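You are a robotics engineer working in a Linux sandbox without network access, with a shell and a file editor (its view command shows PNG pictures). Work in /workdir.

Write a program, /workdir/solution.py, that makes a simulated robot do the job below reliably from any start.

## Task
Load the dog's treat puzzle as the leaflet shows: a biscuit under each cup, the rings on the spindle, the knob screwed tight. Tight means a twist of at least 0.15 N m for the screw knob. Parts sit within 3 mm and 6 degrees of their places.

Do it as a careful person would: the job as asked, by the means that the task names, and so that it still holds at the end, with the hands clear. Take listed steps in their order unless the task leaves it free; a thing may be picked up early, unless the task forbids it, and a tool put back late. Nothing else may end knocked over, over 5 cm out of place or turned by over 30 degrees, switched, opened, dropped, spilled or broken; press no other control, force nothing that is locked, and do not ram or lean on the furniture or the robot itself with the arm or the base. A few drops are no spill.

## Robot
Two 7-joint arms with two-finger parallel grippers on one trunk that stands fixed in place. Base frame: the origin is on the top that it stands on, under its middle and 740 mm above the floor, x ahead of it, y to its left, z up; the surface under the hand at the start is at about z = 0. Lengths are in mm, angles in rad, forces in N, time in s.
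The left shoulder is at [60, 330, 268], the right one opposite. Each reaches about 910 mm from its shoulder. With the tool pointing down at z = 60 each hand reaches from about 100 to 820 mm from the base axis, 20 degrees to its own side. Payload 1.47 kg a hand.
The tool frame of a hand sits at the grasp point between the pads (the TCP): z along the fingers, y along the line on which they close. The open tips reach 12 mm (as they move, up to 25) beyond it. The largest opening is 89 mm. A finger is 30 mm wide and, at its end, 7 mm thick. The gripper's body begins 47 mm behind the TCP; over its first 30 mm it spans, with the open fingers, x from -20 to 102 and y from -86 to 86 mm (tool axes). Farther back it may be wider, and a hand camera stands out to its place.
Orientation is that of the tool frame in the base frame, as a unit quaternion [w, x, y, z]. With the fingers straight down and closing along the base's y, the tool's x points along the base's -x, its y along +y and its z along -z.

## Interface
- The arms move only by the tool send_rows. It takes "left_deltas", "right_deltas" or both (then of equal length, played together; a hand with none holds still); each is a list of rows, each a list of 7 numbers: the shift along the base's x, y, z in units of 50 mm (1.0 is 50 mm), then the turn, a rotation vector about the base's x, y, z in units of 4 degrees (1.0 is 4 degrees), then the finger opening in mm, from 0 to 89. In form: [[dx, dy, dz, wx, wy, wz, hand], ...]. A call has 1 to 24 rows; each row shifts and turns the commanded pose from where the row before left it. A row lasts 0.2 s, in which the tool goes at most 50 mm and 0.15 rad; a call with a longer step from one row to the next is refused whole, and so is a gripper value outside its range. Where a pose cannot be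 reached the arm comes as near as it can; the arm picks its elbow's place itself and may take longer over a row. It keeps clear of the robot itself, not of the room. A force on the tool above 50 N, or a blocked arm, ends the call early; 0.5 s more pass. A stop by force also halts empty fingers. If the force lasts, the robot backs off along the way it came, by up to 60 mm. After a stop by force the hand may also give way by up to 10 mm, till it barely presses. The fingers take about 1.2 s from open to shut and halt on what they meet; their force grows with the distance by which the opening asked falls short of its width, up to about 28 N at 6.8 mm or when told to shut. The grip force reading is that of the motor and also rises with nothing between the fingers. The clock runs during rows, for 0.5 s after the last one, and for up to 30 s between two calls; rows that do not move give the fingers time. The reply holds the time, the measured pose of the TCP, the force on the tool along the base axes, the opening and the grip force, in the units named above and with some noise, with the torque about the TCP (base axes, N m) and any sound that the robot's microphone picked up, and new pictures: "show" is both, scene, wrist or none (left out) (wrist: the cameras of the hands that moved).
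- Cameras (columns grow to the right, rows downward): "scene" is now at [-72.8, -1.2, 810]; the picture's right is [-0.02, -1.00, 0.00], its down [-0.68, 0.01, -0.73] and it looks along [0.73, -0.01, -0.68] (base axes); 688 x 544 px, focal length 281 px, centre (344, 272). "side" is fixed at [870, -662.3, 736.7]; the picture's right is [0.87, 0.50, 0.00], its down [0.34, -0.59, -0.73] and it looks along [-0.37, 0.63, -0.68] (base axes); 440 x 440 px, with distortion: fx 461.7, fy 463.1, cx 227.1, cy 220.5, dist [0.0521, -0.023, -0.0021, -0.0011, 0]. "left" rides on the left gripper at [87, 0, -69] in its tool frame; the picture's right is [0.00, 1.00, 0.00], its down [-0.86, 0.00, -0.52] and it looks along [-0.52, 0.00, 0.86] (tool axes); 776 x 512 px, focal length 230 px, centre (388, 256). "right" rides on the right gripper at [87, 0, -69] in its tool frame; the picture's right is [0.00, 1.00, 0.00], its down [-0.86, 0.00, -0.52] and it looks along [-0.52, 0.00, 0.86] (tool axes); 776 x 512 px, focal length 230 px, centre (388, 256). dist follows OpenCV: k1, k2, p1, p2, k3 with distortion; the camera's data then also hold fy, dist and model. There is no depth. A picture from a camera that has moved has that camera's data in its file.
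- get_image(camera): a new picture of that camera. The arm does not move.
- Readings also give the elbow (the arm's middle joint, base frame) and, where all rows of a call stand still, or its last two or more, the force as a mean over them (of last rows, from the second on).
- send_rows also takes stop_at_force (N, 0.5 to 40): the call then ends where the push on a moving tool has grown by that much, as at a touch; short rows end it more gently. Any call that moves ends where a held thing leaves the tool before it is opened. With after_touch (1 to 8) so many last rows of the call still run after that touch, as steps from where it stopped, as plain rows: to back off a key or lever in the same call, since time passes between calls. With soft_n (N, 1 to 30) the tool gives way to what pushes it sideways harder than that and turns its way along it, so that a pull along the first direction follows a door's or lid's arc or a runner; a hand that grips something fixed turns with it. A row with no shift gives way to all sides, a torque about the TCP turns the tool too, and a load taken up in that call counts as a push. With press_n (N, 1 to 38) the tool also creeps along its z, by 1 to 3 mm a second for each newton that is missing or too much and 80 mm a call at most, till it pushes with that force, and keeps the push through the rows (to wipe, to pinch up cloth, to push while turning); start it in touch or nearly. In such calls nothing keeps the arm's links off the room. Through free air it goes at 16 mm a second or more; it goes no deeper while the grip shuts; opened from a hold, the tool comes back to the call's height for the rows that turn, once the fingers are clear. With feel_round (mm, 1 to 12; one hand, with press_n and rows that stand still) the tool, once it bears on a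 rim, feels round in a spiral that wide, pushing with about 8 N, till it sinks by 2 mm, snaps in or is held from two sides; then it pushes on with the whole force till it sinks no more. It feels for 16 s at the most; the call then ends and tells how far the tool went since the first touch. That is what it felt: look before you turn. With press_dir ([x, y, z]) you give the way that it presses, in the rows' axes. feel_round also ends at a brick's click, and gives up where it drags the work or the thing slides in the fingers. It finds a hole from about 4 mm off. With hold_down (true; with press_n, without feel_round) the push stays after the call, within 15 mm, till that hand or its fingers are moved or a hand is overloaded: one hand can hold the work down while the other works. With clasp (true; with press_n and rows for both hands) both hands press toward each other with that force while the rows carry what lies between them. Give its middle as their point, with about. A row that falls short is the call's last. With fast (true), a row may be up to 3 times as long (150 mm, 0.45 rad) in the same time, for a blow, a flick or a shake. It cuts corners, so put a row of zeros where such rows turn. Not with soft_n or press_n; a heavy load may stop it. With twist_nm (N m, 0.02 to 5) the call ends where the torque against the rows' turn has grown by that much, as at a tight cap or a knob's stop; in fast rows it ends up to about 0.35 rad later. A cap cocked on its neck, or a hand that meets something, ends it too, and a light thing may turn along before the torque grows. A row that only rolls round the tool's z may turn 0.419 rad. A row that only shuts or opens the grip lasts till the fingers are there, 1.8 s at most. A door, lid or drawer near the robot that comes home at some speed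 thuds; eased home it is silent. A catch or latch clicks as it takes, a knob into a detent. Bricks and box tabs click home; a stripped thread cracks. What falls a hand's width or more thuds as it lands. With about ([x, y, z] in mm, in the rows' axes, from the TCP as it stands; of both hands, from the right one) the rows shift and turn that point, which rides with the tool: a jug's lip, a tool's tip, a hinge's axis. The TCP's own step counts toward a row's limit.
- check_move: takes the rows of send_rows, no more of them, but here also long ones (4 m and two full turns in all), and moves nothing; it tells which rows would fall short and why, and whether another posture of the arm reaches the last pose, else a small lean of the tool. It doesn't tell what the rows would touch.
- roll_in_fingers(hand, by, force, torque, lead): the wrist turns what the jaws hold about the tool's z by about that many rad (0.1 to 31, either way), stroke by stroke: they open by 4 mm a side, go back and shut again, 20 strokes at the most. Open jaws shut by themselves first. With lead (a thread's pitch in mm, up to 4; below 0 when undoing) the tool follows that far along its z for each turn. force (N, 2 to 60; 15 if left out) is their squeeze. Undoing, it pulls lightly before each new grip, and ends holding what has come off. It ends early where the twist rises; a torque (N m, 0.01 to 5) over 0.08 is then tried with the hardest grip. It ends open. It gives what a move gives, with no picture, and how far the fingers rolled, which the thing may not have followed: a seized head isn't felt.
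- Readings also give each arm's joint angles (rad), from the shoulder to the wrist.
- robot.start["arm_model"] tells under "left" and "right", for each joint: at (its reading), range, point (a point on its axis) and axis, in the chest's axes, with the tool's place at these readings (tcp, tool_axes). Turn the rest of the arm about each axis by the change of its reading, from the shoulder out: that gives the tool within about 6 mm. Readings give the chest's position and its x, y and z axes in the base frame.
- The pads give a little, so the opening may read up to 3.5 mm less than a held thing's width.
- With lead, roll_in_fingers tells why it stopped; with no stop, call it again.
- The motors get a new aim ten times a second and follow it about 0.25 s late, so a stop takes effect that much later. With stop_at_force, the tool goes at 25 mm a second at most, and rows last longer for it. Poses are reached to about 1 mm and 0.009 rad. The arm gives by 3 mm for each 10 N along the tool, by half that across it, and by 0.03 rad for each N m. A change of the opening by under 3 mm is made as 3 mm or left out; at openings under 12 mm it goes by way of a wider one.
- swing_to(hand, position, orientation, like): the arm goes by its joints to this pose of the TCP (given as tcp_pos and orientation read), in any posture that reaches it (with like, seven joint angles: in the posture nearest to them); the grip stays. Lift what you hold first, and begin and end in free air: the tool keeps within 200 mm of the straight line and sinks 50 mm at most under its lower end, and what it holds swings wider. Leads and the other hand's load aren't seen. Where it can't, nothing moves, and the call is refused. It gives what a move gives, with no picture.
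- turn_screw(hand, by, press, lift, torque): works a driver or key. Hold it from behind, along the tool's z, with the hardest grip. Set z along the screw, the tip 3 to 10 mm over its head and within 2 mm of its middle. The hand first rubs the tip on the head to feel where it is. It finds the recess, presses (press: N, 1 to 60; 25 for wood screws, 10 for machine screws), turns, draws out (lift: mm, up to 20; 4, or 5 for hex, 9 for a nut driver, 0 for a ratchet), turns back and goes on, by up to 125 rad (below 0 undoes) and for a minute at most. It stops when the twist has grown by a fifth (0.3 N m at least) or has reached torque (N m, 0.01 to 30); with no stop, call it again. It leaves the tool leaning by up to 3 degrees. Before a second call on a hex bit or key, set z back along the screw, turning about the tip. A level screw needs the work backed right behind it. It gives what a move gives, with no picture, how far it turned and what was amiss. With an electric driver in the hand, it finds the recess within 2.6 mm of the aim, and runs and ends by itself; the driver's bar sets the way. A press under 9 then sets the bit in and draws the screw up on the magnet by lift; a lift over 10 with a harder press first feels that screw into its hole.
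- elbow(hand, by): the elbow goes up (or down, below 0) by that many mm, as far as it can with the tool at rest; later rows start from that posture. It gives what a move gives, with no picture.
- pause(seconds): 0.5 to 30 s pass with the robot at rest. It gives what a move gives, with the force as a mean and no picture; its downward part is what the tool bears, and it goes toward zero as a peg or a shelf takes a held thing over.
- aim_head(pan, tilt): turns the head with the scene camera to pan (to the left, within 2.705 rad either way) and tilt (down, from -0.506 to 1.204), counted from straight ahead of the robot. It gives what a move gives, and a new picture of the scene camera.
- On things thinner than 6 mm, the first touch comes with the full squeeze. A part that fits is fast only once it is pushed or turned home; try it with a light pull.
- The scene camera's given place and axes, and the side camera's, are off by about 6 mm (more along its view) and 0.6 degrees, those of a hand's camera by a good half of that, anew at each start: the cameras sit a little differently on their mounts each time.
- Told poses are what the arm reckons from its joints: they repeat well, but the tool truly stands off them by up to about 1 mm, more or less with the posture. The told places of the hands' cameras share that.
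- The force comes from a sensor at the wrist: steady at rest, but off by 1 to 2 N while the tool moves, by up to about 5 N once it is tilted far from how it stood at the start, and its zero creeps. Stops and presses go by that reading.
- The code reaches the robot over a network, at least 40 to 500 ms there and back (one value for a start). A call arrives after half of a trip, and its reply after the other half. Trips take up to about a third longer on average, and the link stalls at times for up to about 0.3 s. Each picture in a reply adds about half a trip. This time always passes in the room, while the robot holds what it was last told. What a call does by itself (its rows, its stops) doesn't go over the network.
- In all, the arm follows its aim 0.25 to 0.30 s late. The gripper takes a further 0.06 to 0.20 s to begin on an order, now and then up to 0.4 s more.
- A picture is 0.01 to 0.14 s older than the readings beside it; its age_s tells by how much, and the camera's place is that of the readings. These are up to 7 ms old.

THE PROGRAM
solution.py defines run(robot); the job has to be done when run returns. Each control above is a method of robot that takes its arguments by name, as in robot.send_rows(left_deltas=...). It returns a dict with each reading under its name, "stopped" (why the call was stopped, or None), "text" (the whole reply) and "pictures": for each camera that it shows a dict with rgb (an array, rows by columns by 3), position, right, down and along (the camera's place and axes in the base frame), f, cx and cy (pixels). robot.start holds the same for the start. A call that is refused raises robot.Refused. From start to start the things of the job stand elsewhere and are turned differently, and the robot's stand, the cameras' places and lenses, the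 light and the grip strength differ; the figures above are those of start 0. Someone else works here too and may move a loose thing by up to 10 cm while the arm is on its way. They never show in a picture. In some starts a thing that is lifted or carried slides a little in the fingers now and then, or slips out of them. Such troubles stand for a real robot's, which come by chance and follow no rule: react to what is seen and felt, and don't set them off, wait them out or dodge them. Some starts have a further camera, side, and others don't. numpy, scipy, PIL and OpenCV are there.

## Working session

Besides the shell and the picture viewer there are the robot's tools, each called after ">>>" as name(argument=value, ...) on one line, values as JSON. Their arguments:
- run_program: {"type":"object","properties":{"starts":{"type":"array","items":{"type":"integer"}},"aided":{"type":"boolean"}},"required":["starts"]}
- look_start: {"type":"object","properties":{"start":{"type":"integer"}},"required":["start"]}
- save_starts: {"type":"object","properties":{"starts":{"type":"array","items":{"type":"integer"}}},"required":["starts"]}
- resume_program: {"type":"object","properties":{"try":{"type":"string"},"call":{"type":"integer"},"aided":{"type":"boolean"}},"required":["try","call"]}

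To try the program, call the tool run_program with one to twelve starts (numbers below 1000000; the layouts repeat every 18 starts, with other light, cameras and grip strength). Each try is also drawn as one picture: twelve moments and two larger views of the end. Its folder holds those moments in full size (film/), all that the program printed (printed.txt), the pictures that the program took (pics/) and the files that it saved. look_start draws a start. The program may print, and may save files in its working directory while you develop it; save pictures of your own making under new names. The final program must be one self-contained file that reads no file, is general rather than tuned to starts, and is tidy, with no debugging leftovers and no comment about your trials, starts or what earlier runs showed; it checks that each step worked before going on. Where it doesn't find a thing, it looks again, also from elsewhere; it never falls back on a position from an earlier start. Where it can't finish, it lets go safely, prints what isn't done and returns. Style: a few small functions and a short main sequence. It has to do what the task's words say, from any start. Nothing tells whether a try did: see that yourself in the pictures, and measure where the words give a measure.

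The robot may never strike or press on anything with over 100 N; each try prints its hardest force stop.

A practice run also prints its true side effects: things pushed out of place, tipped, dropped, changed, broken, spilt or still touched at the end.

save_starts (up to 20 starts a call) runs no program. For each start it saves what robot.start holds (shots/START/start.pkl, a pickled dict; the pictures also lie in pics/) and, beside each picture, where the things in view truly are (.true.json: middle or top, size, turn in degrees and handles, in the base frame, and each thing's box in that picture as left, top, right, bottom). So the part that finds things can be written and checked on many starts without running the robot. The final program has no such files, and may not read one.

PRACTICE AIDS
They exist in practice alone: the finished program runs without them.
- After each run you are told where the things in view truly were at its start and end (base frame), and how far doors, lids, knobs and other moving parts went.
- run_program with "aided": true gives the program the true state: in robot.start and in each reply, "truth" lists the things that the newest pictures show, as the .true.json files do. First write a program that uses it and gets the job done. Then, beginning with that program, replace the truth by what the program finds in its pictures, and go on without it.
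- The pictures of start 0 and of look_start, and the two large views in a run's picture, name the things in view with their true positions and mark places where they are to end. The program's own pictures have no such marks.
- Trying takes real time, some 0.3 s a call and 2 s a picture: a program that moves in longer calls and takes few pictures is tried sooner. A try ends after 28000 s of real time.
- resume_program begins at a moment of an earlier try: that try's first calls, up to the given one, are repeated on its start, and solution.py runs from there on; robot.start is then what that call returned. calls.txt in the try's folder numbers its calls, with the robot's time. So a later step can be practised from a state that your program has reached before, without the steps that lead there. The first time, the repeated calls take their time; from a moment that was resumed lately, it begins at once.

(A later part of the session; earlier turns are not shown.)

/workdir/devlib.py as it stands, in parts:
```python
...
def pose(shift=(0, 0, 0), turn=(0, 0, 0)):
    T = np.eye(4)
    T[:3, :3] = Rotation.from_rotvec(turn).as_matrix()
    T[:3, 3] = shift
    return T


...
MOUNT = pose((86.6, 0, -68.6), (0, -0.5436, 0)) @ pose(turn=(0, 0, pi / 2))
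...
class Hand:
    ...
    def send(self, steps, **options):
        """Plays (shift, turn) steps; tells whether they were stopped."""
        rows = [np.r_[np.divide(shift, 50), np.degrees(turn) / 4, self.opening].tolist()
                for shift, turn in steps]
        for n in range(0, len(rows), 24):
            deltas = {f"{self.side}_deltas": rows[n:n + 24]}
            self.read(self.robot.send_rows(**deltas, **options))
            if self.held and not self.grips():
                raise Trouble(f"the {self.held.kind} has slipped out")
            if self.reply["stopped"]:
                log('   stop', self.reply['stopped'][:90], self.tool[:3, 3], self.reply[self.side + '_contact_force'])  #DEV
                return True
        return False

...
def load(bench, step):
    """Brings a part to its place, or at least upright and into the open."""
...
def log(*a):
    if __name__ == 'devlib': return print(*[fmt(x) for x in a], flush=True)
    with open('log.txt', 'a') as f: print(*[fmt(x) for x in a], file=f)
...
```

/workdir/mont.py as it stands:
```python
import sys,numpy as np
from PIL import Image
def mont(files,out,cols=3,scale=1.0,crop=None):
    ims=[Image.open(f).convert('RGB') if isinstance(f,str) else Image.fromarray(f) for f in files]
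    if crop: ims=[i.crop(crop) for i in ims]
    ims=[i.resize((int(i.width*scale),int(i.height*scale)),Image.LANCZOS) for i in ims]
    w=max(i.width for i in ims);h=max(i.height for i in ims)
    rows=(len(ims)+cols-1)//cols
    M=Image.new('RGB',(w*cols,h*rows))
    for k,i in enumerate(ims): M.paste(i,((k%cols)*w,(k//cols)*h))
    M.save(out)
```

View /workdir/runs/041_start618/film.png

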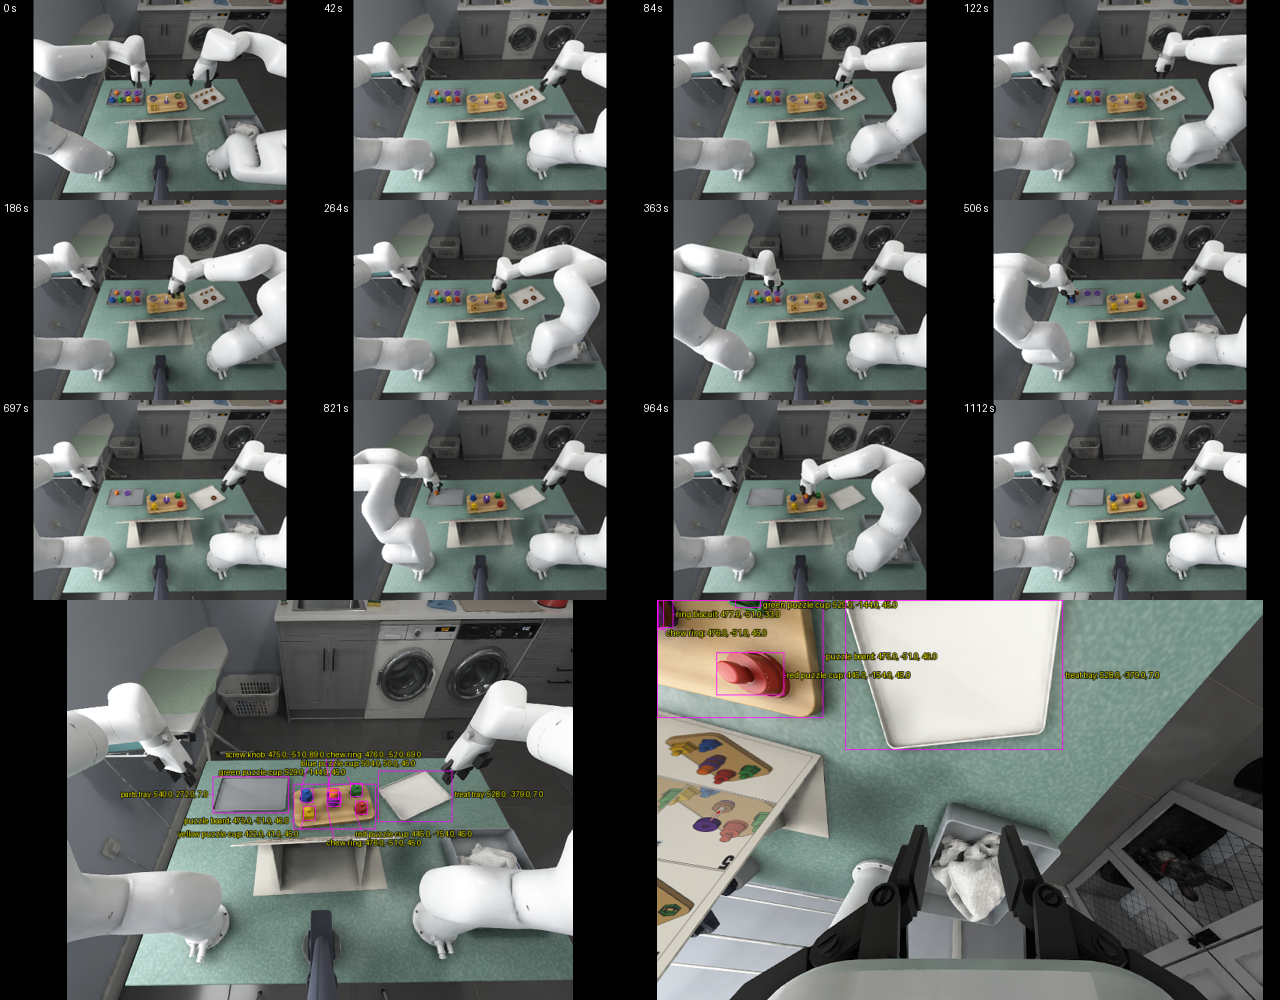

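```bash
cd /workdir && cat > t618.py <<'EOF'
from dv import *
import glob,os
R='041_start618'
names=sorted(os.path.basename(p)[:-4] for p in glob.glob(f'runs/{R}/pics/*right.png'))
low=[]
for n in names[1:]:
    p=json.load(open(f'runs/{R}/pics/{n}.json'))
    T=pose(p['position']); T[:3,:3]=np.array([p['right'],p['down'],p['along']]).T
    t=(T@inv(MOUNT))[:3,3]
    if int(n[:3])>230: print(n,t.round(0),end=' | ')
EOF
python3 t618.py
```

```text
310_right [ 481. -402.  149.] | 313_right [ 481. -312.  151.] | 316_right [ 482. -358.   55.] | 334_right [476. -96. 150.] | 336_right [477.  -5. 150.] | 338_right [521. -52. 149.] | 340_right [431. -51. 150.] | 342_right [ 482. -403.  150.] | 344_right [ 482. -312.  150.] | 347_right [ 481. -358.   55.] | 357_right [475. -52. 131.] | 360_right [477. -52. 123.] | 368_right [477. -97. 151.] | 370_right [476.  -6. 150.] | 405_right [ 516. -475.  150.] | 407_right [ 516. -385.  150.] | 410_right [ 517. -430.   55.] | 419_right [477. -51. 132.] | 422_right [476. -52. 121.] | 424_right [477. -52. 121.] | 426_right [476. -51. 122.] | 434_right [477. -96. 151.] | 436_right [476.  -7. 150.] | 495_right [477. -96. 150.] | 497_right [477.  -5. 150.] | 501_right [477. -51. 138.] | 549_right [477. -95. 150.] | 551_right [477.  -6. 150.] | 553_right [ 444. -199.  149.] | 555_right [ 445. -109.  150.] | 557_right [424.  85. 150.] | 559_right [425.  -5. 150.] | 561_right [ 528. -190.  150.] | 563_right [ 528. -100.  150.] | 565_right [507.  95. 149.] | 567_right [507.   5. 150.] | 
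```

```bash
cd /workdir && python3 - <<'EOF'
from mont import mont
R='runs/041_start618/pics/'
mont([R+n+'_right.png' for n in ('313','316','344','347')],'m.png',cols=4,scale=1.3,crop=(258,130,518,400))
EOF
sed -n 205,245p runs/041_start618/calls.txt | tr '\n' ';' | sed 's/send_rows//g'; echo; wc -l runs/041_start618/calls.txt; sed -n 280,325p runs/041_start618/calls.txt | tr '\n' ';' | sed 's/send_rows//g'
```

```text
205 413.4 s ;206 414.2 s ;207 415.6 s ;208 420.5 s ;209 421.9 s ;210 424.1 s ;211 425.0 s ;212 426.2 s ;213 428.1 s ;214 428.9 s ;215 432.6 s ;216 433.8 s ;217 434.8 s ;218 436.1 s ;219 436.9 s ;220 438.6 s ;221 439.5 s ;222 443.6 s ;223 445.2 s ;224 446.9 s ;225 447.8 s ;226 450.1 s ;227 453.9 s ;228 454.7 s ;229 455.9 s ;230 460.5 s ;231 462.3 s ;232 466.0 s ;233 466.8 s ;234 468.1 s ;235 472.4 s ;236 473.2 s ;237 476.8 s ;238 478.0 s ;239 479.0 s ;240 480.5 s ;241 481.3 s ;242 483.0 s ;243 483.8 s ;244 490.0 s ;245 490.9 s ;
512 runs/041_start618/calls.txt
280 554.8 s ;281 555.8 s ;282 556.9 s ;283 558.4 s ;284 559.4 s ;285 560.4 s ;286 561.3 s ;287 562.5 s ;288 563.7 s ;289 566.0 s ;290 566.8 s ;291 568.4 s ;292 569.3 s ;293 571.9 s ;294 572.7 s ;295 574.3 s ;296 575.1 s ;297 579.2 s ;298 580.0 s ;299 581.7 s ;300 582.5 s ;301 585.4 s ;302 590.6 s ;303 591.4 s ;304 592.5 s ;305 597.2 s ;306 598.6 s ;307 599.4 s ;308 600.5 s ;309 601.5 s ;310 602.3 s ;311 605.9 s ;312 607.5 s ;313 608.8 s ;314 610.0 s ;315 610.9 s ;316 616.8 s ;317 622.2 s ;318 625.4 s ;319 626.7 s ;320 628.7 s ;321 630.7 s ;322 631.5 s ;323 633.2 s ;324 634.0 s ;325 638.0 s ;
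```

View /workdir/m.png

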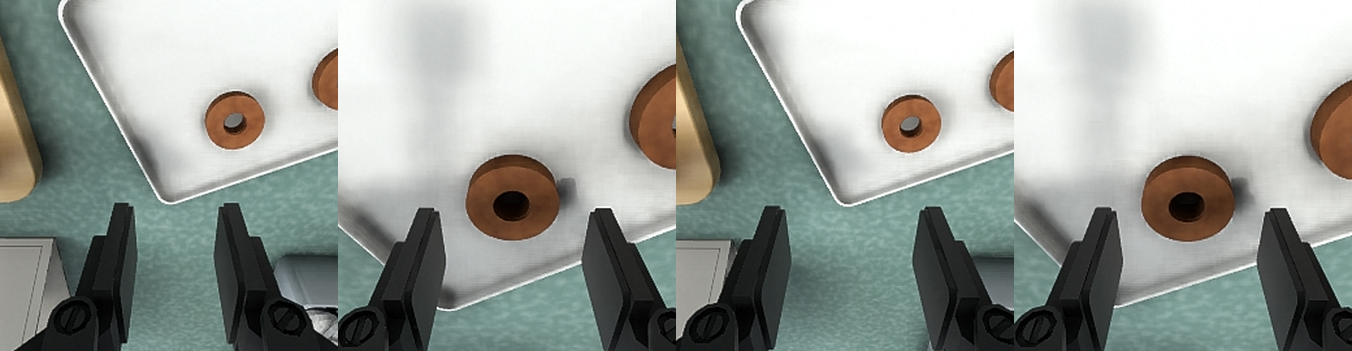

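```bash
cd /workdir && grep -n "def grip" -A20 src/b_hand.py | head -30; grep -h "grip" runs/040_start508/log.txt | head -14 | cut -c1-140; python3 - <<'EOF'
import glob,re,collections
seqs=[]
for f in sorted(glob.glob('/workdir/runs/0[234]*/log.txt')):
    if int(f.split('/')[3][:3])<25: continue
    cur=[]
    for l in open(f):
        if re.match(r'\s*(soft)?\s*grip',l): cur.append(l.strip())
        elif cur: seqs.append((f.split('/')[3],cur)); cur=[]
print(collections.Counter(len(c) for _,c in seqs))
for r,c in seqs:
    if len(c)>=3: print(r,' | '.join(c)[:260])
EOF
```

```text
162:    def grip(self, width, soft=False):
163-        """Shuts firmly on a hard part, and with just a few newtons on a soft one."""
164-        self.gripped = width
165-        if not soft:
166-            return self.set_opening(width - 10)
167-        asked = width - 2.6
168-        for attempt in range(4):
169-            if attempt:
170-                asked += np.clip((self.squeeze - LIGHT_GRIP) / 3, -1.2, 1.2)
171-                self.set_opening(asked + 7)
172-            self.set_opening(asked)
173-            self.rest()
174-            log('   squeeze', asked, self.width, self.squeeze)  #DEV
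175-            if abs(self.squeeze - LIGHT_GRIP) < 1.8:
176-                return
177-
178:    def grips(self):
179-        return self.squeeze > 1.2 and abs(self.width - self.gripped) < 7
180-
181-    def set_down(self, goal):
182-        """Carries the held part to the goal, and lowers it till it bears."""
183-        self.travel(goal)
184-        if not self.feel(nudged(goal, (0, 0, 12)), 4):
185-            self.feel(nudged(goal, (0, 0, -3)))
186-
187-    def let_go(self, spare=12):
188-        """Opens a little and rises."""
189-        self.held = None
190-        self.set_opening(max(self.width, self.opening) + spare)
191-        self.move(self.raised(self.tool))
  grip 19.50 3.70 [0.29 -0.00 35.06] (0.50 0.20 0.10)
  grip 19.50 4.10 [-0.04 0.00 35.26] (0.50 -0.10 0.20)
  grip 19.50 4.60 [-0.02 -0.00 35.26] (0.10 0.00 0.00)
  grip 19.50 3.50 [-0.22 0.00 34.57] (0.60 0.20 -0.10)
  grip 19.50 22.20 [-0.26 0.00 56.91] (-0.50 0.20 -0.10)
  grip 19.50 21.30 [-0.08 0.00 55.41] (-0.20 0.40 -0.20)
  grip 20.10 23.30 [-6.08 0.00 58.06] (-1.00 0.30 0.00)
  grip 19.50 25.00 [0.23 0.00 56.94] (-0.80 0.50 0.10)
  grip 41.50 4.50 [0.44 -0.00 26.63] (0.10 0.10 -0.70)
  grip 49.30 4.20 [-0.13 0.00 25.07] (-0.90 0.10 0.50)
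  grip 41.20 4.50 [-0.21 0.00 25.31] (0.00 0.30 -0.70)
  grip 48.70 5.80 [10.29 0.00 24.78] (-0.40 0.40 0.30)
  grip 36.00 25.00 [-0.27 0.00 26.73] (-0.10 0.10 0.10)
Counter({1: 429})
```

```bash
cd /workdir && python3 - <<'EOF'
import glob,re,collections
seqs=[]
for f in sorted(glob.glob('/workdir/runs/0[234]*/log.txt')):
    if int(f.split('/')[3][:3])<25: continue
    cur=[]
    for l in open(f):
        if re.match(r'\s*squeeze',l): cur.append(l.split()[1:])
        elif cur: seqs.append((f.split('/')[3],cur)); cur=[]
print(collections.Counter(len(c) for _,c in seqs))
for r,c in seqs:
    if len(c)>=3: print(r,' | '.join(' '.join(x) for x in c)[:260])
import numpy as np
for w in (20,42,49):
    a=np.array([[float(x) for x in c[0]] for _,c in seqs if abs(float(c[0][0])+2.6-w)<1])
    print(w,len(a),'width pct',np.percentile(a[:,1],[0,5,50,95,100]),'squeeze',np.percentile(a[:,2],[0,5,25,50,75,95,100]))
EOF
```

```text
Counter({1: 235, 2: 34, 3: 3, 4: 1})
027_start101 39.40 43.60 1.00 | 38.20 39.20 1.70 | 37.03 38.90 4.50
027_start104 17.40 19.70 7.50 | 18.17 19.70 3.20 | 17.50 19.70 8.00 | 18.43 19.70 3.80
033_start29 39.39 43.60 10.80 | 40.59 43.60 8.80 | 41.79 43.90 3.60
034_start29 46.60 48.80 7.20 | 47.27 49.20 7.20 | 47.93 49.20 4.20
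20 122 width pct [19.5  19.5  19.6  19.99 20.1 ] squeeze [3.9   4.305 5.1   5.5   5.875 7.295 7.9  ]
42 77 width pct [40.3  40.62 41.3  41.7  43.6 ] squeeze [ 1.    3.5   4.    5.    5.5   6.98 10.8 ]
49 73 width pct [47.5 47.6 48.4 48.9 49.3] squeeze [2.   2.96 4.3  5.4  6.5  7.54 8.  ]
```

```bash
cd /workdir && cmp solution.py sol_final4.py && cat > solution.py <<'EOF'
def run(robot):
    r = robot.start
    show = lambda tag, r: print(tag, r['right_width'], r['right_grasp_force'], r['right_tcp_pos'], r['right_contact_force'])
    show('at resume', r)
    row = lambda o: robot.send_rows(right_deltas=[[0, 0, 0, 0, 0, 0, o]])
    for asked in (39.4, 38.2, 37.0, 39.4):
        row(asked + 7); row(asked)
        show(asked, row(asked))
    row(56)
EOF
```

```text
(no output)
```

>>> resume_program(try="041_start618", call=286)

```text
start 618: the program ran to its end; ended at 576 s after 13 calls; force stops 0; side effects: none; picture: runs/042_start618/film.png
truly, at the start (base frame, mm): puzzle board middle [476.0, -51.0, 46.0], turned 97.0 degrees; marrow biscuit middle [596.0, -429.0, 14.0], turned 116.0 degrees; red puzzle cup middle [500.0, 174.0, 28.0], turned 90.0 degrees; marrow biscuit middle [575.0, -384.0, 14.0], turned 116.0 degrees; yellow puzzle cup middle [500.0, 239.0, 28.0], turned 110.0 degrees; marrow biscuit middle [553.0, -339.0, 14.0], turned 116.0 degrees; green puzzle cup middle [500.0, 304.0, 28.0], turned 75.0 degrees; marrow biscuit middle [531.0, -294.0, 14.0], turned 116.0 degrees; blue puzzle cup middle [498.0, 368.0, 28.0], turned 115.0 degrees; ring biscuit middle [516.0, -429.0, 10.0], turned 116.0 degrees; chew ring middle [576.0, 184.0, 10.0], turned 90.0 degrees; ring biscuit middle [482.0, -357.0, 10.0], turned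 116.0 degrees; chew ring middle [576.0, 266.0, 10.0], turned 90.0 degrees; screw knob middle [576.0, 352.0, 18.0], turned 90.0 degrees; leaflet middle [245.0, 4.0, 133.0], turned 92.0 degrees; parts tray middle [540.0, 272.0, 7.0], turned 90.0 degrees
truly, at the end (base frame, mm): puzzle board middle [476.0, -51.0, 46.0], turned 97.0 degrees; marrow biscuit middle [506.0, 51.0, 31.0], turned -178.0 degrees; red puzzle cup middle [445.0, -154.0, 45.0], turned 41.0 degrees; marrow biscuit middle [529.0, -143.0, 31.0], turned 167.0 degrees; yellow puzzle cup middle [422.0, 41.0, 45.0], turned 96.0 degrees; marrow biscuit middle [422.0, 42.0, 31.0], turned -178.0 degrees; green puzzle cup middle [529.0, -144.0, 45.0], turned 37.0 degrees; marrow biscuit middle [446.0, -153.0, 31.0], turned -163.0 degrees; blue puzzle cup middle [504.0, 51.0, 45.0], turned 97.0 degrees; ring biscuit middle [516.0, -429.0, 10.0], turned 116.0 degrees; chew ring middle [576.0, 184.0, 10.0], turned 90.0 degrees; ring biscuit middle [481.0, -356.0, 10.0], turned 116.0 degrees; chew ring middle [576.0, 266.0, 10.0], turned 90.0 degrees; screw knob middle [576.0, 352.0, 18.0], turned 90.0 degrees; treat tray middle [528.0, -379.0, 7.0], turned 116.0 degrees; parts tray middle [540.0, 272.0, 7.0], turned 90.0 degrees
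at resume 42.1 1.5 [481.0, -356.6, 28.8] [1.0, 0.1, 0.0]
39.4 41.6 8.7 [481.0, -356.6, 28.8] [0.9, 0.1, 0.1]
38.2 41.3 12.4 [481.0, -356.6, 28.9] [1.0, 0.2, 0.1]
37.0 41.3 15.5 [481.1, -356.5, 29.0] [1.0, 0.2, 0.3]
39.4 41.6 9.3 [481.1, -356.5, 29.1] [1.1, 0.2, 0.2]
```

```bash
cd /workdir && cp sol_final4.py solution.py && md5sum solution.py
```

```text
f671ca98db9c5ed1b8aa93982c31ff15  solution.py
```

>>> run_program(starts=[624,625,626,627,628,629])

```text
start 624: the program ran to its end; ended at 1251 s after 480 calls; force stops 0; side effects: none; picture: runs/043_start624/film.png
truly, at the start (base frame, mm): puzzle board middle [543.0, -84.0, 46.0], turned 21.0 degrees; marrow biscuit middle [593.0, -481.0, 14.0], turned 79.0 degrees; red puzzle cup middle [511.0, 125.0, 28.0], turned 91.0 degrees; marrow biscuit middle [603.0, -432.0, 14.0], turned 79.0 degrees; yellow puzzle cup middle [510.0, 190.0, 28.0], turned 111.0 degrees; marrow biscuit middle [612.0, -383.0, 14.0], turned 79.0 degrees; green puzzle cup middle [510.0, 255.0, 28.0], turned 76.0 degrees; marrow biscuit middle [622.0, -334.0, 14.0], turned 79.0 degrees; blue puzzle cup middle [507.0, 319.0, 28.0], turned 116.0 degrees; ring biscuit middle [529.0, -433.0, 10.0], turned 79.0 degrees; chew ring middle [587.0, 136.0, 10.0], turned 91.0 degrees; ring biscuit middle [544.0, -355.0, 10.0], turned 79.0 degrees; chew ring middle [586.0, 218.0, 10.0], turned 91.0 degrees; screw knob middle [585.0, 304.0, 18.0], turned 91.0 degrees; leaflet middle [253.0, -143.0, 133.0], turned 91.0 degrees; parts tray middle [550.0, 223.0, 7.0], turned 91.0 degrees
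truly, at the end (base frame, mm): puzzle board middle [542.0, -83.0, 46.0], turned 21.0 degrees; marrow biscuit middle [435.0, -79.0, 31.0], turned 115.0 degrees; red puzzle cup middle [436.0, -80.0, 45.0], turned 82.0 degrees; marrow biscuit middle [466.0, -158.0, 31.0], turned 115.0 degrees; yellow puzzle cup middle [618.0, -9.0, 45.0], turned 111.0 degrees; marrow biscuit middle [650.0, -89.0, 31.0], turned 118.0 degrees; green puzzle cup middle [466.0, -158.0, 45.0], turned 21.0 degrees; marrow biscuit middle [619.0, -9.0, 31.0], turned 70.0 degrees; blue puzzle cup middle [647.0, -88.0, 45.0], turned 93.0 degrees; ring biscuit middle [542.0, -83.0, 33.0], turned 110.0 degrees; chew ring middle [543.0, -83.0, 45.0], turned 97.0 degrees; ring biscuit middle [543.0, -83.0, 57.0], turned 114.0 degrees; chew ring middle [542.0, -84.0, 69.0], turned 52.0 degrees; screw knob middle [542.0, -83.0, 89.0], turned 33.0 degrees; treat tray middle [568.0, -400.0, 7.0], turned 79.0 degrees; parts tray middle [550.0, 223.0, 7.0], turned 91.0 degrees
Trying again, as the blue cup does not go in.
The puzzle is loaded and its knob is tight.

start 625: the program ran to its end; ended at 1146 s after 443 calls; force stops 0; side effects: none; picture: runs/043_start625/film.png
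truly, at the start (base frame, mm): puzzle board middle [457.0, -99.0, 46.0], turned -1.0 degrees; marrow biscuit middle [558.0, -411.0, 14.0], turned 87.0 degrees; red puzzle cup middle [567.0, 86.0, 24.0], turned -37.0 degrees; marrow biscuit middle [560.0, -361.0, 14.0], turned 87.0 degrees; yellow puzzle cup middle [450.0, 239.0, 28.0], turned 110.0 degrees; marrow biscuit middle [562.0, -311.0, 14.0], turned 87.0 degrees; green puzzle cup middle [450.0, 304.0, 28.0], turned 75.0 degrees; marrow biscuit middle [564.0, -261.0, 14.0], turned 87.0 degrees; blue puzzle cup middle [448.0, 368.0, 28.0], turned 115.0 degrees; ring biscuit middle [487.0, -373.0, 10.0], turned 87.0 degrees; chew ring middle [526.0, 184.0, 10.0], turned 90.0 degrees; ring biscuit middle [491.0, -293.0, 10.0], turned 87.0 degrees; chew ring middle [526.0, 266.0, 10.0], turned 90.0 degrees; screw knob middle [526.0, 352.0, 18.0], turned 90.0 degrees; treat tray middle [521.0, -334.0, 7.0], turned 87.0 degrees; leaflet middle [190.0, -50.0, 133.0], turned 90.0 degrees
truly, at the end (base frame, mm): puzzle board middle [456.0, -100.0, 46.0], turned -2.0 degrees; marrow biscuit middle [553.0, -145.0, 31.0], turned 115.0 degrees; red puzzle cup middle [359.0, -55.0, 45.0], turned -69.0 degrees; marrow biscuit middle [357.0, -138.0, 31.0], turned 130.0 degrees; yellow puzzle cup middle [556.0, -62.0, 45.0], turned 88.0 degrees; marrow biscuit middle [360.0, -54.0, 31.0], turned 86.0 degrees; green puzzle cup middle [356.0, -139.0, 45.0], turned -2.0 degrees; marrow biscuit middle [556.0, -61.0, 31.0], turned 115.0 degrees; blue puzzle cup middle [550.0, -145.0, 45.0], turned 70.0 degrees; ring biscuit middle [456.0, -100.0, 33.0], turned 115.0 degrees; chew ring middle [456.0, -100.0, 45.0], turned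 88.0 degrees; ring biscuit middle [457.0, -100.0, 57.0], turned 115.0 degrees; chew ring middle [455.0, -100.0, 69.0], turned 44.0 degrees; screw knob middle [456.0, -100.0, 89.0], turned 32.0 degrees; treat tray middle [521.0, -334.0, 7.0], turned 87.0 degrees; parts tray middle [490.0, 272.0, 7.0], turned 90.0 degrees
The puzzle is loaded and its knob is tight.

start 626: the program ran to its end; ended at 1064 s after 445 calls; force stops 0; side effects: none; picture: runs/043_start626/film.png
truly, at the start (base frame, mm): puzzle board middle [546.0, -105.0, 46.0], turned -13.0 degrees; marrow biscuit middle [592.0, -464.0, 14.0], turned 109.0 degrees; red puzzle cup middle [500.0, 124.0, 28.0], turned 90.0 degrees; marrow biscuit middle [576.0, -416.0, 14.0], turned 109.0 degrees; yellow puzzle cup middle [500.0, 189.0, 28.0], turned 110.0 degrees; marrow biscuit middle [560.0, -369.0, 14.0], turned 109.0 degrees; green puzzle cup middle [500.0, 254.0, 28.0], turned 75.0 degrees; marrow biscuit middle [544.0, -322.0, 14.0], turned 109.0 degrees; blue puzzle cup middle [498.0, 318.0, 28.0], turned 115.0 degrees; ring biscuit middle [513.0, -454.0, 10.0], turned 109.0 degrees; chew ring middle [576.0, 134.0, 10.0], turned 90.0 degrees; ring biscuit middle [487.0, -378.0, 10.0], turned 109.0 degrees; chew ring middle [576.0, 216.0, 10.0], turned 90.0 degrees; screw knob middle [576.0, 302.0, 18.0], turned 90.0 degrees; leaflet middle [256.0, -140.0, 133.0], turned 91.0 degrees; treat tray middle [530.0, -405.0, 7.0], turned 109.0 degrees
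truly, at the end (base frame, mm): puzzle board middle [545.0, -106.0, 46.0], turned -13.0 degrees; marrow biscuit middle [632.0, -168.0, 31.0], turned 156.0 degrees; red puzzle cup middle [459.0, -43.0, 45.0], turned 92.0 degrees; marrow biscuit middle [442.0, -124.0, 31.0], turned 171.0 degrees; yellow puzzle cup middle [650.0, -86.0, 45.0], turned 77.0 degrees; marrow biscuit middle [650.0, -86.0, 31.0], turned 156.0 degrees; green puzzle cup middle [441.0, -125.0, 45.0], turned 47.0 degrees; marrow biscuit middle [459.0, -42.0, 31.0], turned 171.0 degrees; blue puzzle cup middle [630.0, -167.0, 45.0], turned 59.0 degrees; ring biscuit middle [546.0, -105.0, 57.0], turned 140.0 degrees; chew ring middle [546.0, -106.0, 45.0], turned 29.0 degrees; ring biscuit middle [547.0, -105.0, 33.0], turned 141.0 degrees; chew ring middle [545.0, -106.0, 69.0], turned 62.0 degrees; screw knob middle [545.0, -106.0, 89.0], turned 33.0 degrees; treat tray middle [530.0, -405.0, 7.0], turned 109.0 degrees; parts tray middle [540.0, 222.0, 7.0], turned 90.0 degrees
Trying again, as the chew ring is not where it was.
The puzzle is loaded and its knob is tight.

start 627: the program ran to its end; ended at 1071 s after 422 calls; force stops 0; side effects: none; picture: runs/043_start627/film.png
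truly, at the start (base frame, mm): puzzle board middle [525.0, -42.0, 46.0], turned 83.0 degrees; marrow biscuit middle [579.0, -419.0, 14.0], turned 107.0 degrees; red puzzle cup middle [494.0, 175.0, 28.0], turned 90.0 degrees; marrow biscuit middle [564.0, -371.0, 14.0], turned 107.0 degrees; yellow puzzle cup middle [493.0, 240.0, 28.0], turned 110.0 degrees; marrow biscuit middle [550.0, -323.0, 14.0], turned 107.0 degrees; green puzzle cup middle [493.0, 305.0, 28.0], turned 75.0 degrees; marrow biscuit middle [536.0, -275.0, 14.0], turned 107.0 degrees; blue puzzle cup middle [491.0, 369.0, 28.0], turned 115.0 degrees; ring biscuit middle [500.0, -406.0, 10.0], turned 107.0 degrees; chew ring middle [570.0, 185.0, 10.0], turned 90.0 degrees; ring biscuit middle [477.0, -329.0, 10.0], turned 107.0 degrees; chew ring middle [569.0, 267.0, 10.0], turned 90.0 degrees; screw knob middle [569.0, 353.0, 18.0], turned 90.0 degrees; treat tray middle [519.0, -358.0, 7.0], turned 107.0 degrees; parts tray middle [533.0, 273.0, 7.0], turned 90.0 degrees
truly, at the end (base frame, mm): puzzle board middle [523.0, -44.0, 46.0], turned 87.0 degrees; marrow biscuit middle [560.0, -145.0, 31.0], turned 119.0 degrees; red puzzle cup middle [476.0, -140.0, 45.0], turned 71.0 degrees; marrow biscuit middle [487.0, 57.0, 31.0], turned -166.0 degrees; yellow puzzle cup middle [487.0, 56.0, 45.0], turned 87.0 degrees; marrow biscuit middle [476.0, -139.0, 31.0], turned 163.0 degrees; green puzzle cup middle [560.0, -144.0, 45.0], turned 27.0 degrees; marrow biscuit middle [571.0, 52.0, 31.0], turned 133.0 degrees; blue puzzle cup middle [569.0, 52.0, 45.0], turned 88.0 degrees; ring biscuit middle [523.0, -44.0, 33.0], turned 149.0 degrees; chew ring middle [524.0, -44.0, 45.0],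 turned 88.0 degrees; ring biscuit middle [523.0, -44.0, 57.0], turned 134.0 degrees; chew ring middle [524.0, -44.0, 69.0], turned 60.0 degrees; screw knob middle [523.0, -44.0, 89.0], turned 33.0 degrees; treat tray middle [519.0, -358.0, 7.0], turned 107.0 degrees; parts tray middle [533.0, 273.0, 7.0], turned 90.0 degrees
The puzzle is loaded and its knob is tight.

start 628: the program ran to its end; ended at 1162 s after 476 calls; force stops 0; side effects: none; picture: runs/043_start628/film.png
truly, at the start (base frame, mm): puzzle board middle [477.0, -57.0, 46.0], turned 34.0 degrees; marrow biscuit middle [577.0, -428.0, 14.0], turned 93.0 degrees; red puzzle cup middle [450.0, 174.0, 28.0], turned 90.0 degrees; marrow biscuit middle [574.0, -379.0, 14.0], turned 93.0 degrees; yellow puzzle cup middle [450.0, 239.0, 28.0], turned 110.0 degrees; marrow biscuit middle [571.0, -329.0, 14.0], turned 93.0 degrees; green puzzle cup middle [450.0, 304.0, 28.0], turned 75.0 degrees; marrow biscuit middle [568.0, -279.0, 14.0], turned 93.0 degrees; blue puzzle cup middle [448.0, 368.0, 28.0], turned 115.0 degrees; ring biscuit middle [503.0, -398.0, 10.0], turned 93.0 degrees; chew ring middle [526.0, 184.0, 10.0], turned 90.0 degrees; ring biscuit middle [498.0, -318.0, 10.0], turned 93.0 degrees; chew ring middle [526.0, 266.0, 10.0], turned 90.0 degrees; screw knob middle [526.0, 352.0, 18.0], turned 90.0 degrees; parts tray middle [490.0, 272.0, 7.0], turned 90.0 degrees; leaflet middle [190.0, -50.0, 133.0], turned 90.0 degrees
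truly, at the end (base frame, mm): puzzle board middle [474.0, -58.0, 46.0], turned 33.0 degrees; marrow biscuit middle [580.0, -39.0, 31.0], turned 127.0 degrees; red puzzle cup middle [370.0, -76.0, 45.0], turned 79.0 degrees; marrow biscuit middle [414.0, -146.0, 31.0], turned 171.0 degrees; yellow puzzle cup middle [534.0, 31.0, 45.0], turned 123.0 degrees; marrow biscuit middle [534.0, 31.0, 31.0], turned 171.0 degrees; green puzzle cup middle [415.0, -146.0, 45.0], turned 33.0 degrees; marrow biscuit middle [369.0, -76.0, 31.0], turned 82.0 degrees; blue puzzle cup middle [578.0, -40.0, 45.0], turned 105.0 degrees; ring biscuit middle [475.0, -57.0, 33.0], turned 126.0 degrees; chew ring middle [475.0, -58.0, 45.0], turned 93.0 degrees; ring biscuit middle [475.0, -57.0, 57.0], turned 127.0 degrees; chew ring middle [475.0, -57.0, 69.0], turned 48.0 degrees; screw knob middle [474.0, -58.0, 89.0], turned 27.0 degrees; treat tray middle [533.0, -356.0, 7.0], turned 93.0 degrees; parts tray middle [490.0, 272.0, 7.0], turned 90.0 degrees
Trying again, as the ring biscuit does not go in.
The puzzle is loaded and its knob is tight.

start 629: the program ran to its end; ended at 1005 s after 427 calls; force stops 0; side effects: none; picture: runs/043_start629/film.png
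truly, at the start (base frame, mm): puzzle board middle [549.0, -65.0, 46.0], turned 0.0 degrees; marrow biscuit middle [567.0, -465.0, 14.0], turned 68.0 degrees; red puzzle cup middle [489.0, 50.0, 24.0], turned 64.0 degrees; marrow biscuit middle [586.0, -419.0, 14.0], turned 68.0 degrees; yellow puzzle cup middle [500.0, 189.0, 28.0], turned 110.0 degrees; marrow biscuit middle [605.0, -373.0, 14.0], turned 68.0 degrees; green puzzle cup middle [500.0, 254.0, 28.0], turned 75.0 degrees; marrow biscuit middle [624.0, -326.0, 14.0], turned 68.0 degrees; blue puzzle cup middle [498.0, 318.0, 28.0], turned 115.0 degrees; ring biscuit middle [514.0, -405.0, 10.0], turned 68.0 degrees; chew ring middle [576.0, 134.0, 10.0], turned 90.0 degrees; ring biscuit middle [544.0, -331.0, 10.0], turned 68.0 degrees; chew ring middle [576.0, 216.0, 10.0], turned 90.0 degrees; screw knob middle [576.0, 302.0, 18.0], turned 90.0 degrees; leaflet middle [246.0, -132.0, 133.0], turned 99.0 degrees; treat tray middle [559.0, -381.0, 7.0], turned 68.0 degrees
truly, at the end (base frame, mm): puzzle board middle [549.0, -67.0, 46.0], turned 2.0 degrees; marrow biscuit middle [646.0, -22.0, 31.0], turned 114.0 degrees; red puzzle cup middle [450.0, -28.0, 45.0], turned 96.0 degrees; marrow biscuit middle [452.0, -111.0, 31.0], turned 114.0 degrees; yellow puzzle cup middle [646.0, -22.0, 45.0], turned 91.0 degrees; marrow biscuit middle [649.0, -106.0, 31.0], turned 99.0 degrees; green puzzle cup middle [452.0, -112.0, 45.0], turned 62.0 degrees; marrow biscuit middle [450.0, -28.0, 31.0], turned 114.0 degrees; blue puzzle cup middle [646.0, -106.0, 45.0], turned 74.0 degrees; ring biscuit middle [551.0, -68.0, 33.0], turned 115.0 degrees; chew ring middle [549.0, -67.0, 45.0], turned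 92.0 degrees; ring biscuit middle [549.0, -67.0, 57.0], turned 100.0 degrees; chew ring middle [549.0, -67.0, 69.0], turned 62.0 degrees; screw knob middle [549.0, -67.0, 89.0], turned 12.0 degrees; treat tray middle [559.0, -381.0, 7.0], turned 68.0 degrees; parts tray middle [540.0, 222.0, 7.0], turned 90.0 degrees
The puzzle is loaded and its knob is tight.
```

```bash
cd /workdir && cat > t4.py <<'EOF'
from dv import *
import glob,os
rows=[]
for R,side,tgt in (('043_start624','left',(649,-88)),('043_start628','right',(476,-57))):
    names=sorted(os.path.basename(p)[:-4] for p in glob.glob(f'runs/{R}/pics/*{side}.png'))
    sel=[]
    for n in names[6:]:
        p=json.load(open(f'runs/{R}/pics/{n}.json'))
        T=pose(p['position']); T[:3,:3]=np.array([p['right'],p['down'],p['along']]).T
        t=(T@inv(MOUNT))[:3,3]
        if norm(t[:2]-tgt)<20 and t[2]<140: sel.append((n,t.round(1)))
    print(R,[(n[:3],*t.tolist()) for n,t in sel])
    ims=[]
    for n,_ in sel[:14]:
        im=cv2.imread(f'runs/{R}/pics/{n}.png')[250:450,288:488].copy(); cv2.putText(im,n[:3],(4,16),0,0.5,(0,255,255),2); ims.append(im)
    ims+=[np.zeros((200,200,3),np.uint8)]*(14-len(ims))
    rows+=[np.hstack(ims[:7]),np.hstack(ims[7:])]
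cv2.imwrite('m.png',np.vstack(rows))
EOF
python3 t4.py; md5sum solution.py sol_final4.py
```

```text
043_start624 [('256', 643.8, -84.3, 93.9), ('260', 636.2, -79.0, 93.2), ('263', 637.7, -80.6, 93.0), ('273', 634.8, -77.7, 90.4), ('275', 636.1, -79.8, 90.7), ('278', 638.4, -82.0, 89.5), ('280', 636.9, -81.6, 87.1), ('289', 637.9, -81.6, 90.3), ('292', 638.1, -81.5, 88.4), ('330', 645.3, -83.7, 92.7)]
043_start628 [('286', 478.1, -58.9, 130.9), ('289', 478.7, -56.7, 123.1), ('291', 478.7, -56.7, 123.1), ('293', 477.6, -57.5, 122.9), ('297', 478.0, -56.7, 103.6), ('300', 476.5, -58.4, 120.9), ('302', 476.7, -56.9, 121.4), ('304', 476.9, -58.0, 121.3), ('356', 477.2, -57.8, 131.7), ('359', 478.8, -59.7, 122.9), ('362', 478.8, -59.8, 120.8), ('366', 479.0, -59.8, 120.7), ('396', 477.8, -56.4, 131.5), ('400', 478.0, -56.7, 121.4), ('475', 475.9, -56.3, 138.5)]
f671ca98db9c5ed1b8aa93982c31ff15  solution.py
f671ca98db9c5ed1b8aa93982c31ff15  sol_final4.py
```

View /workdir/m.png

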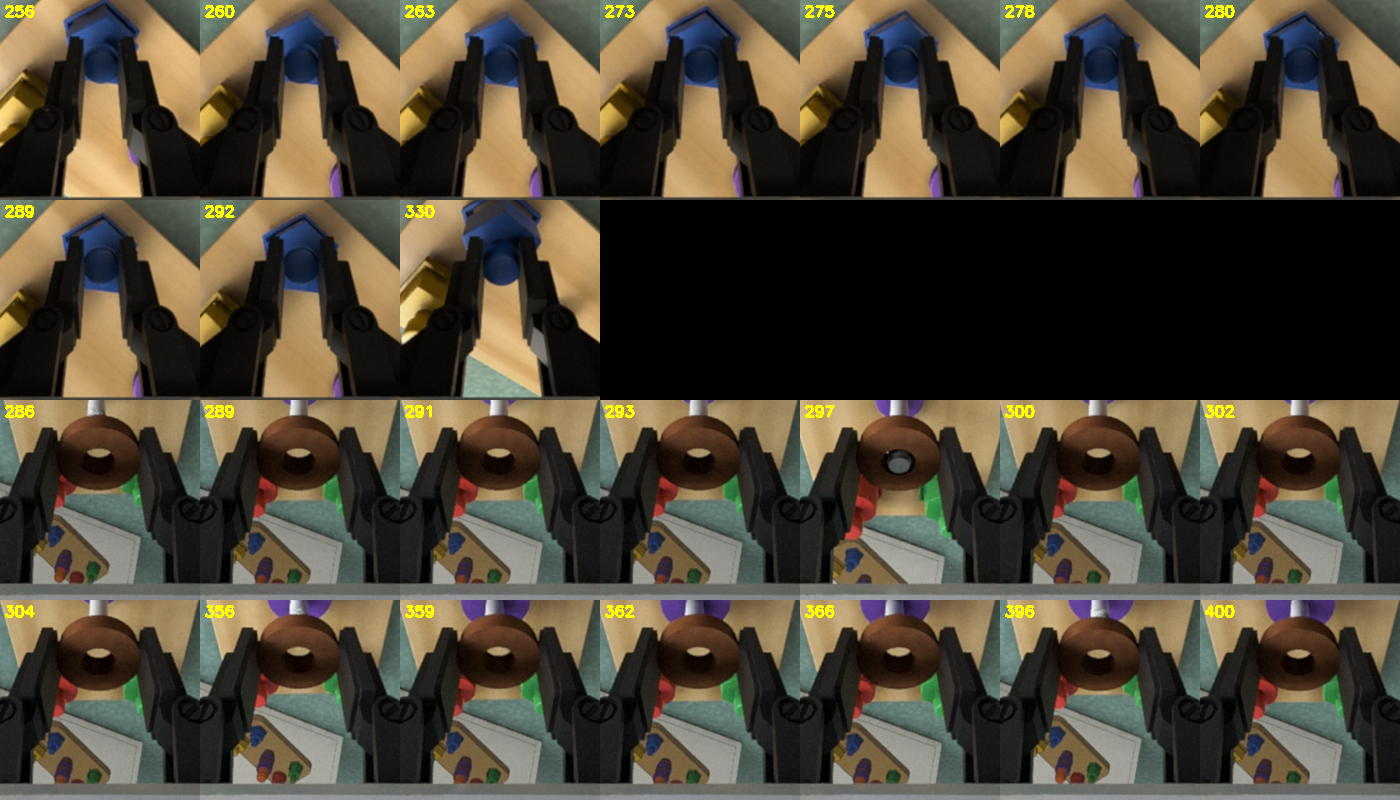

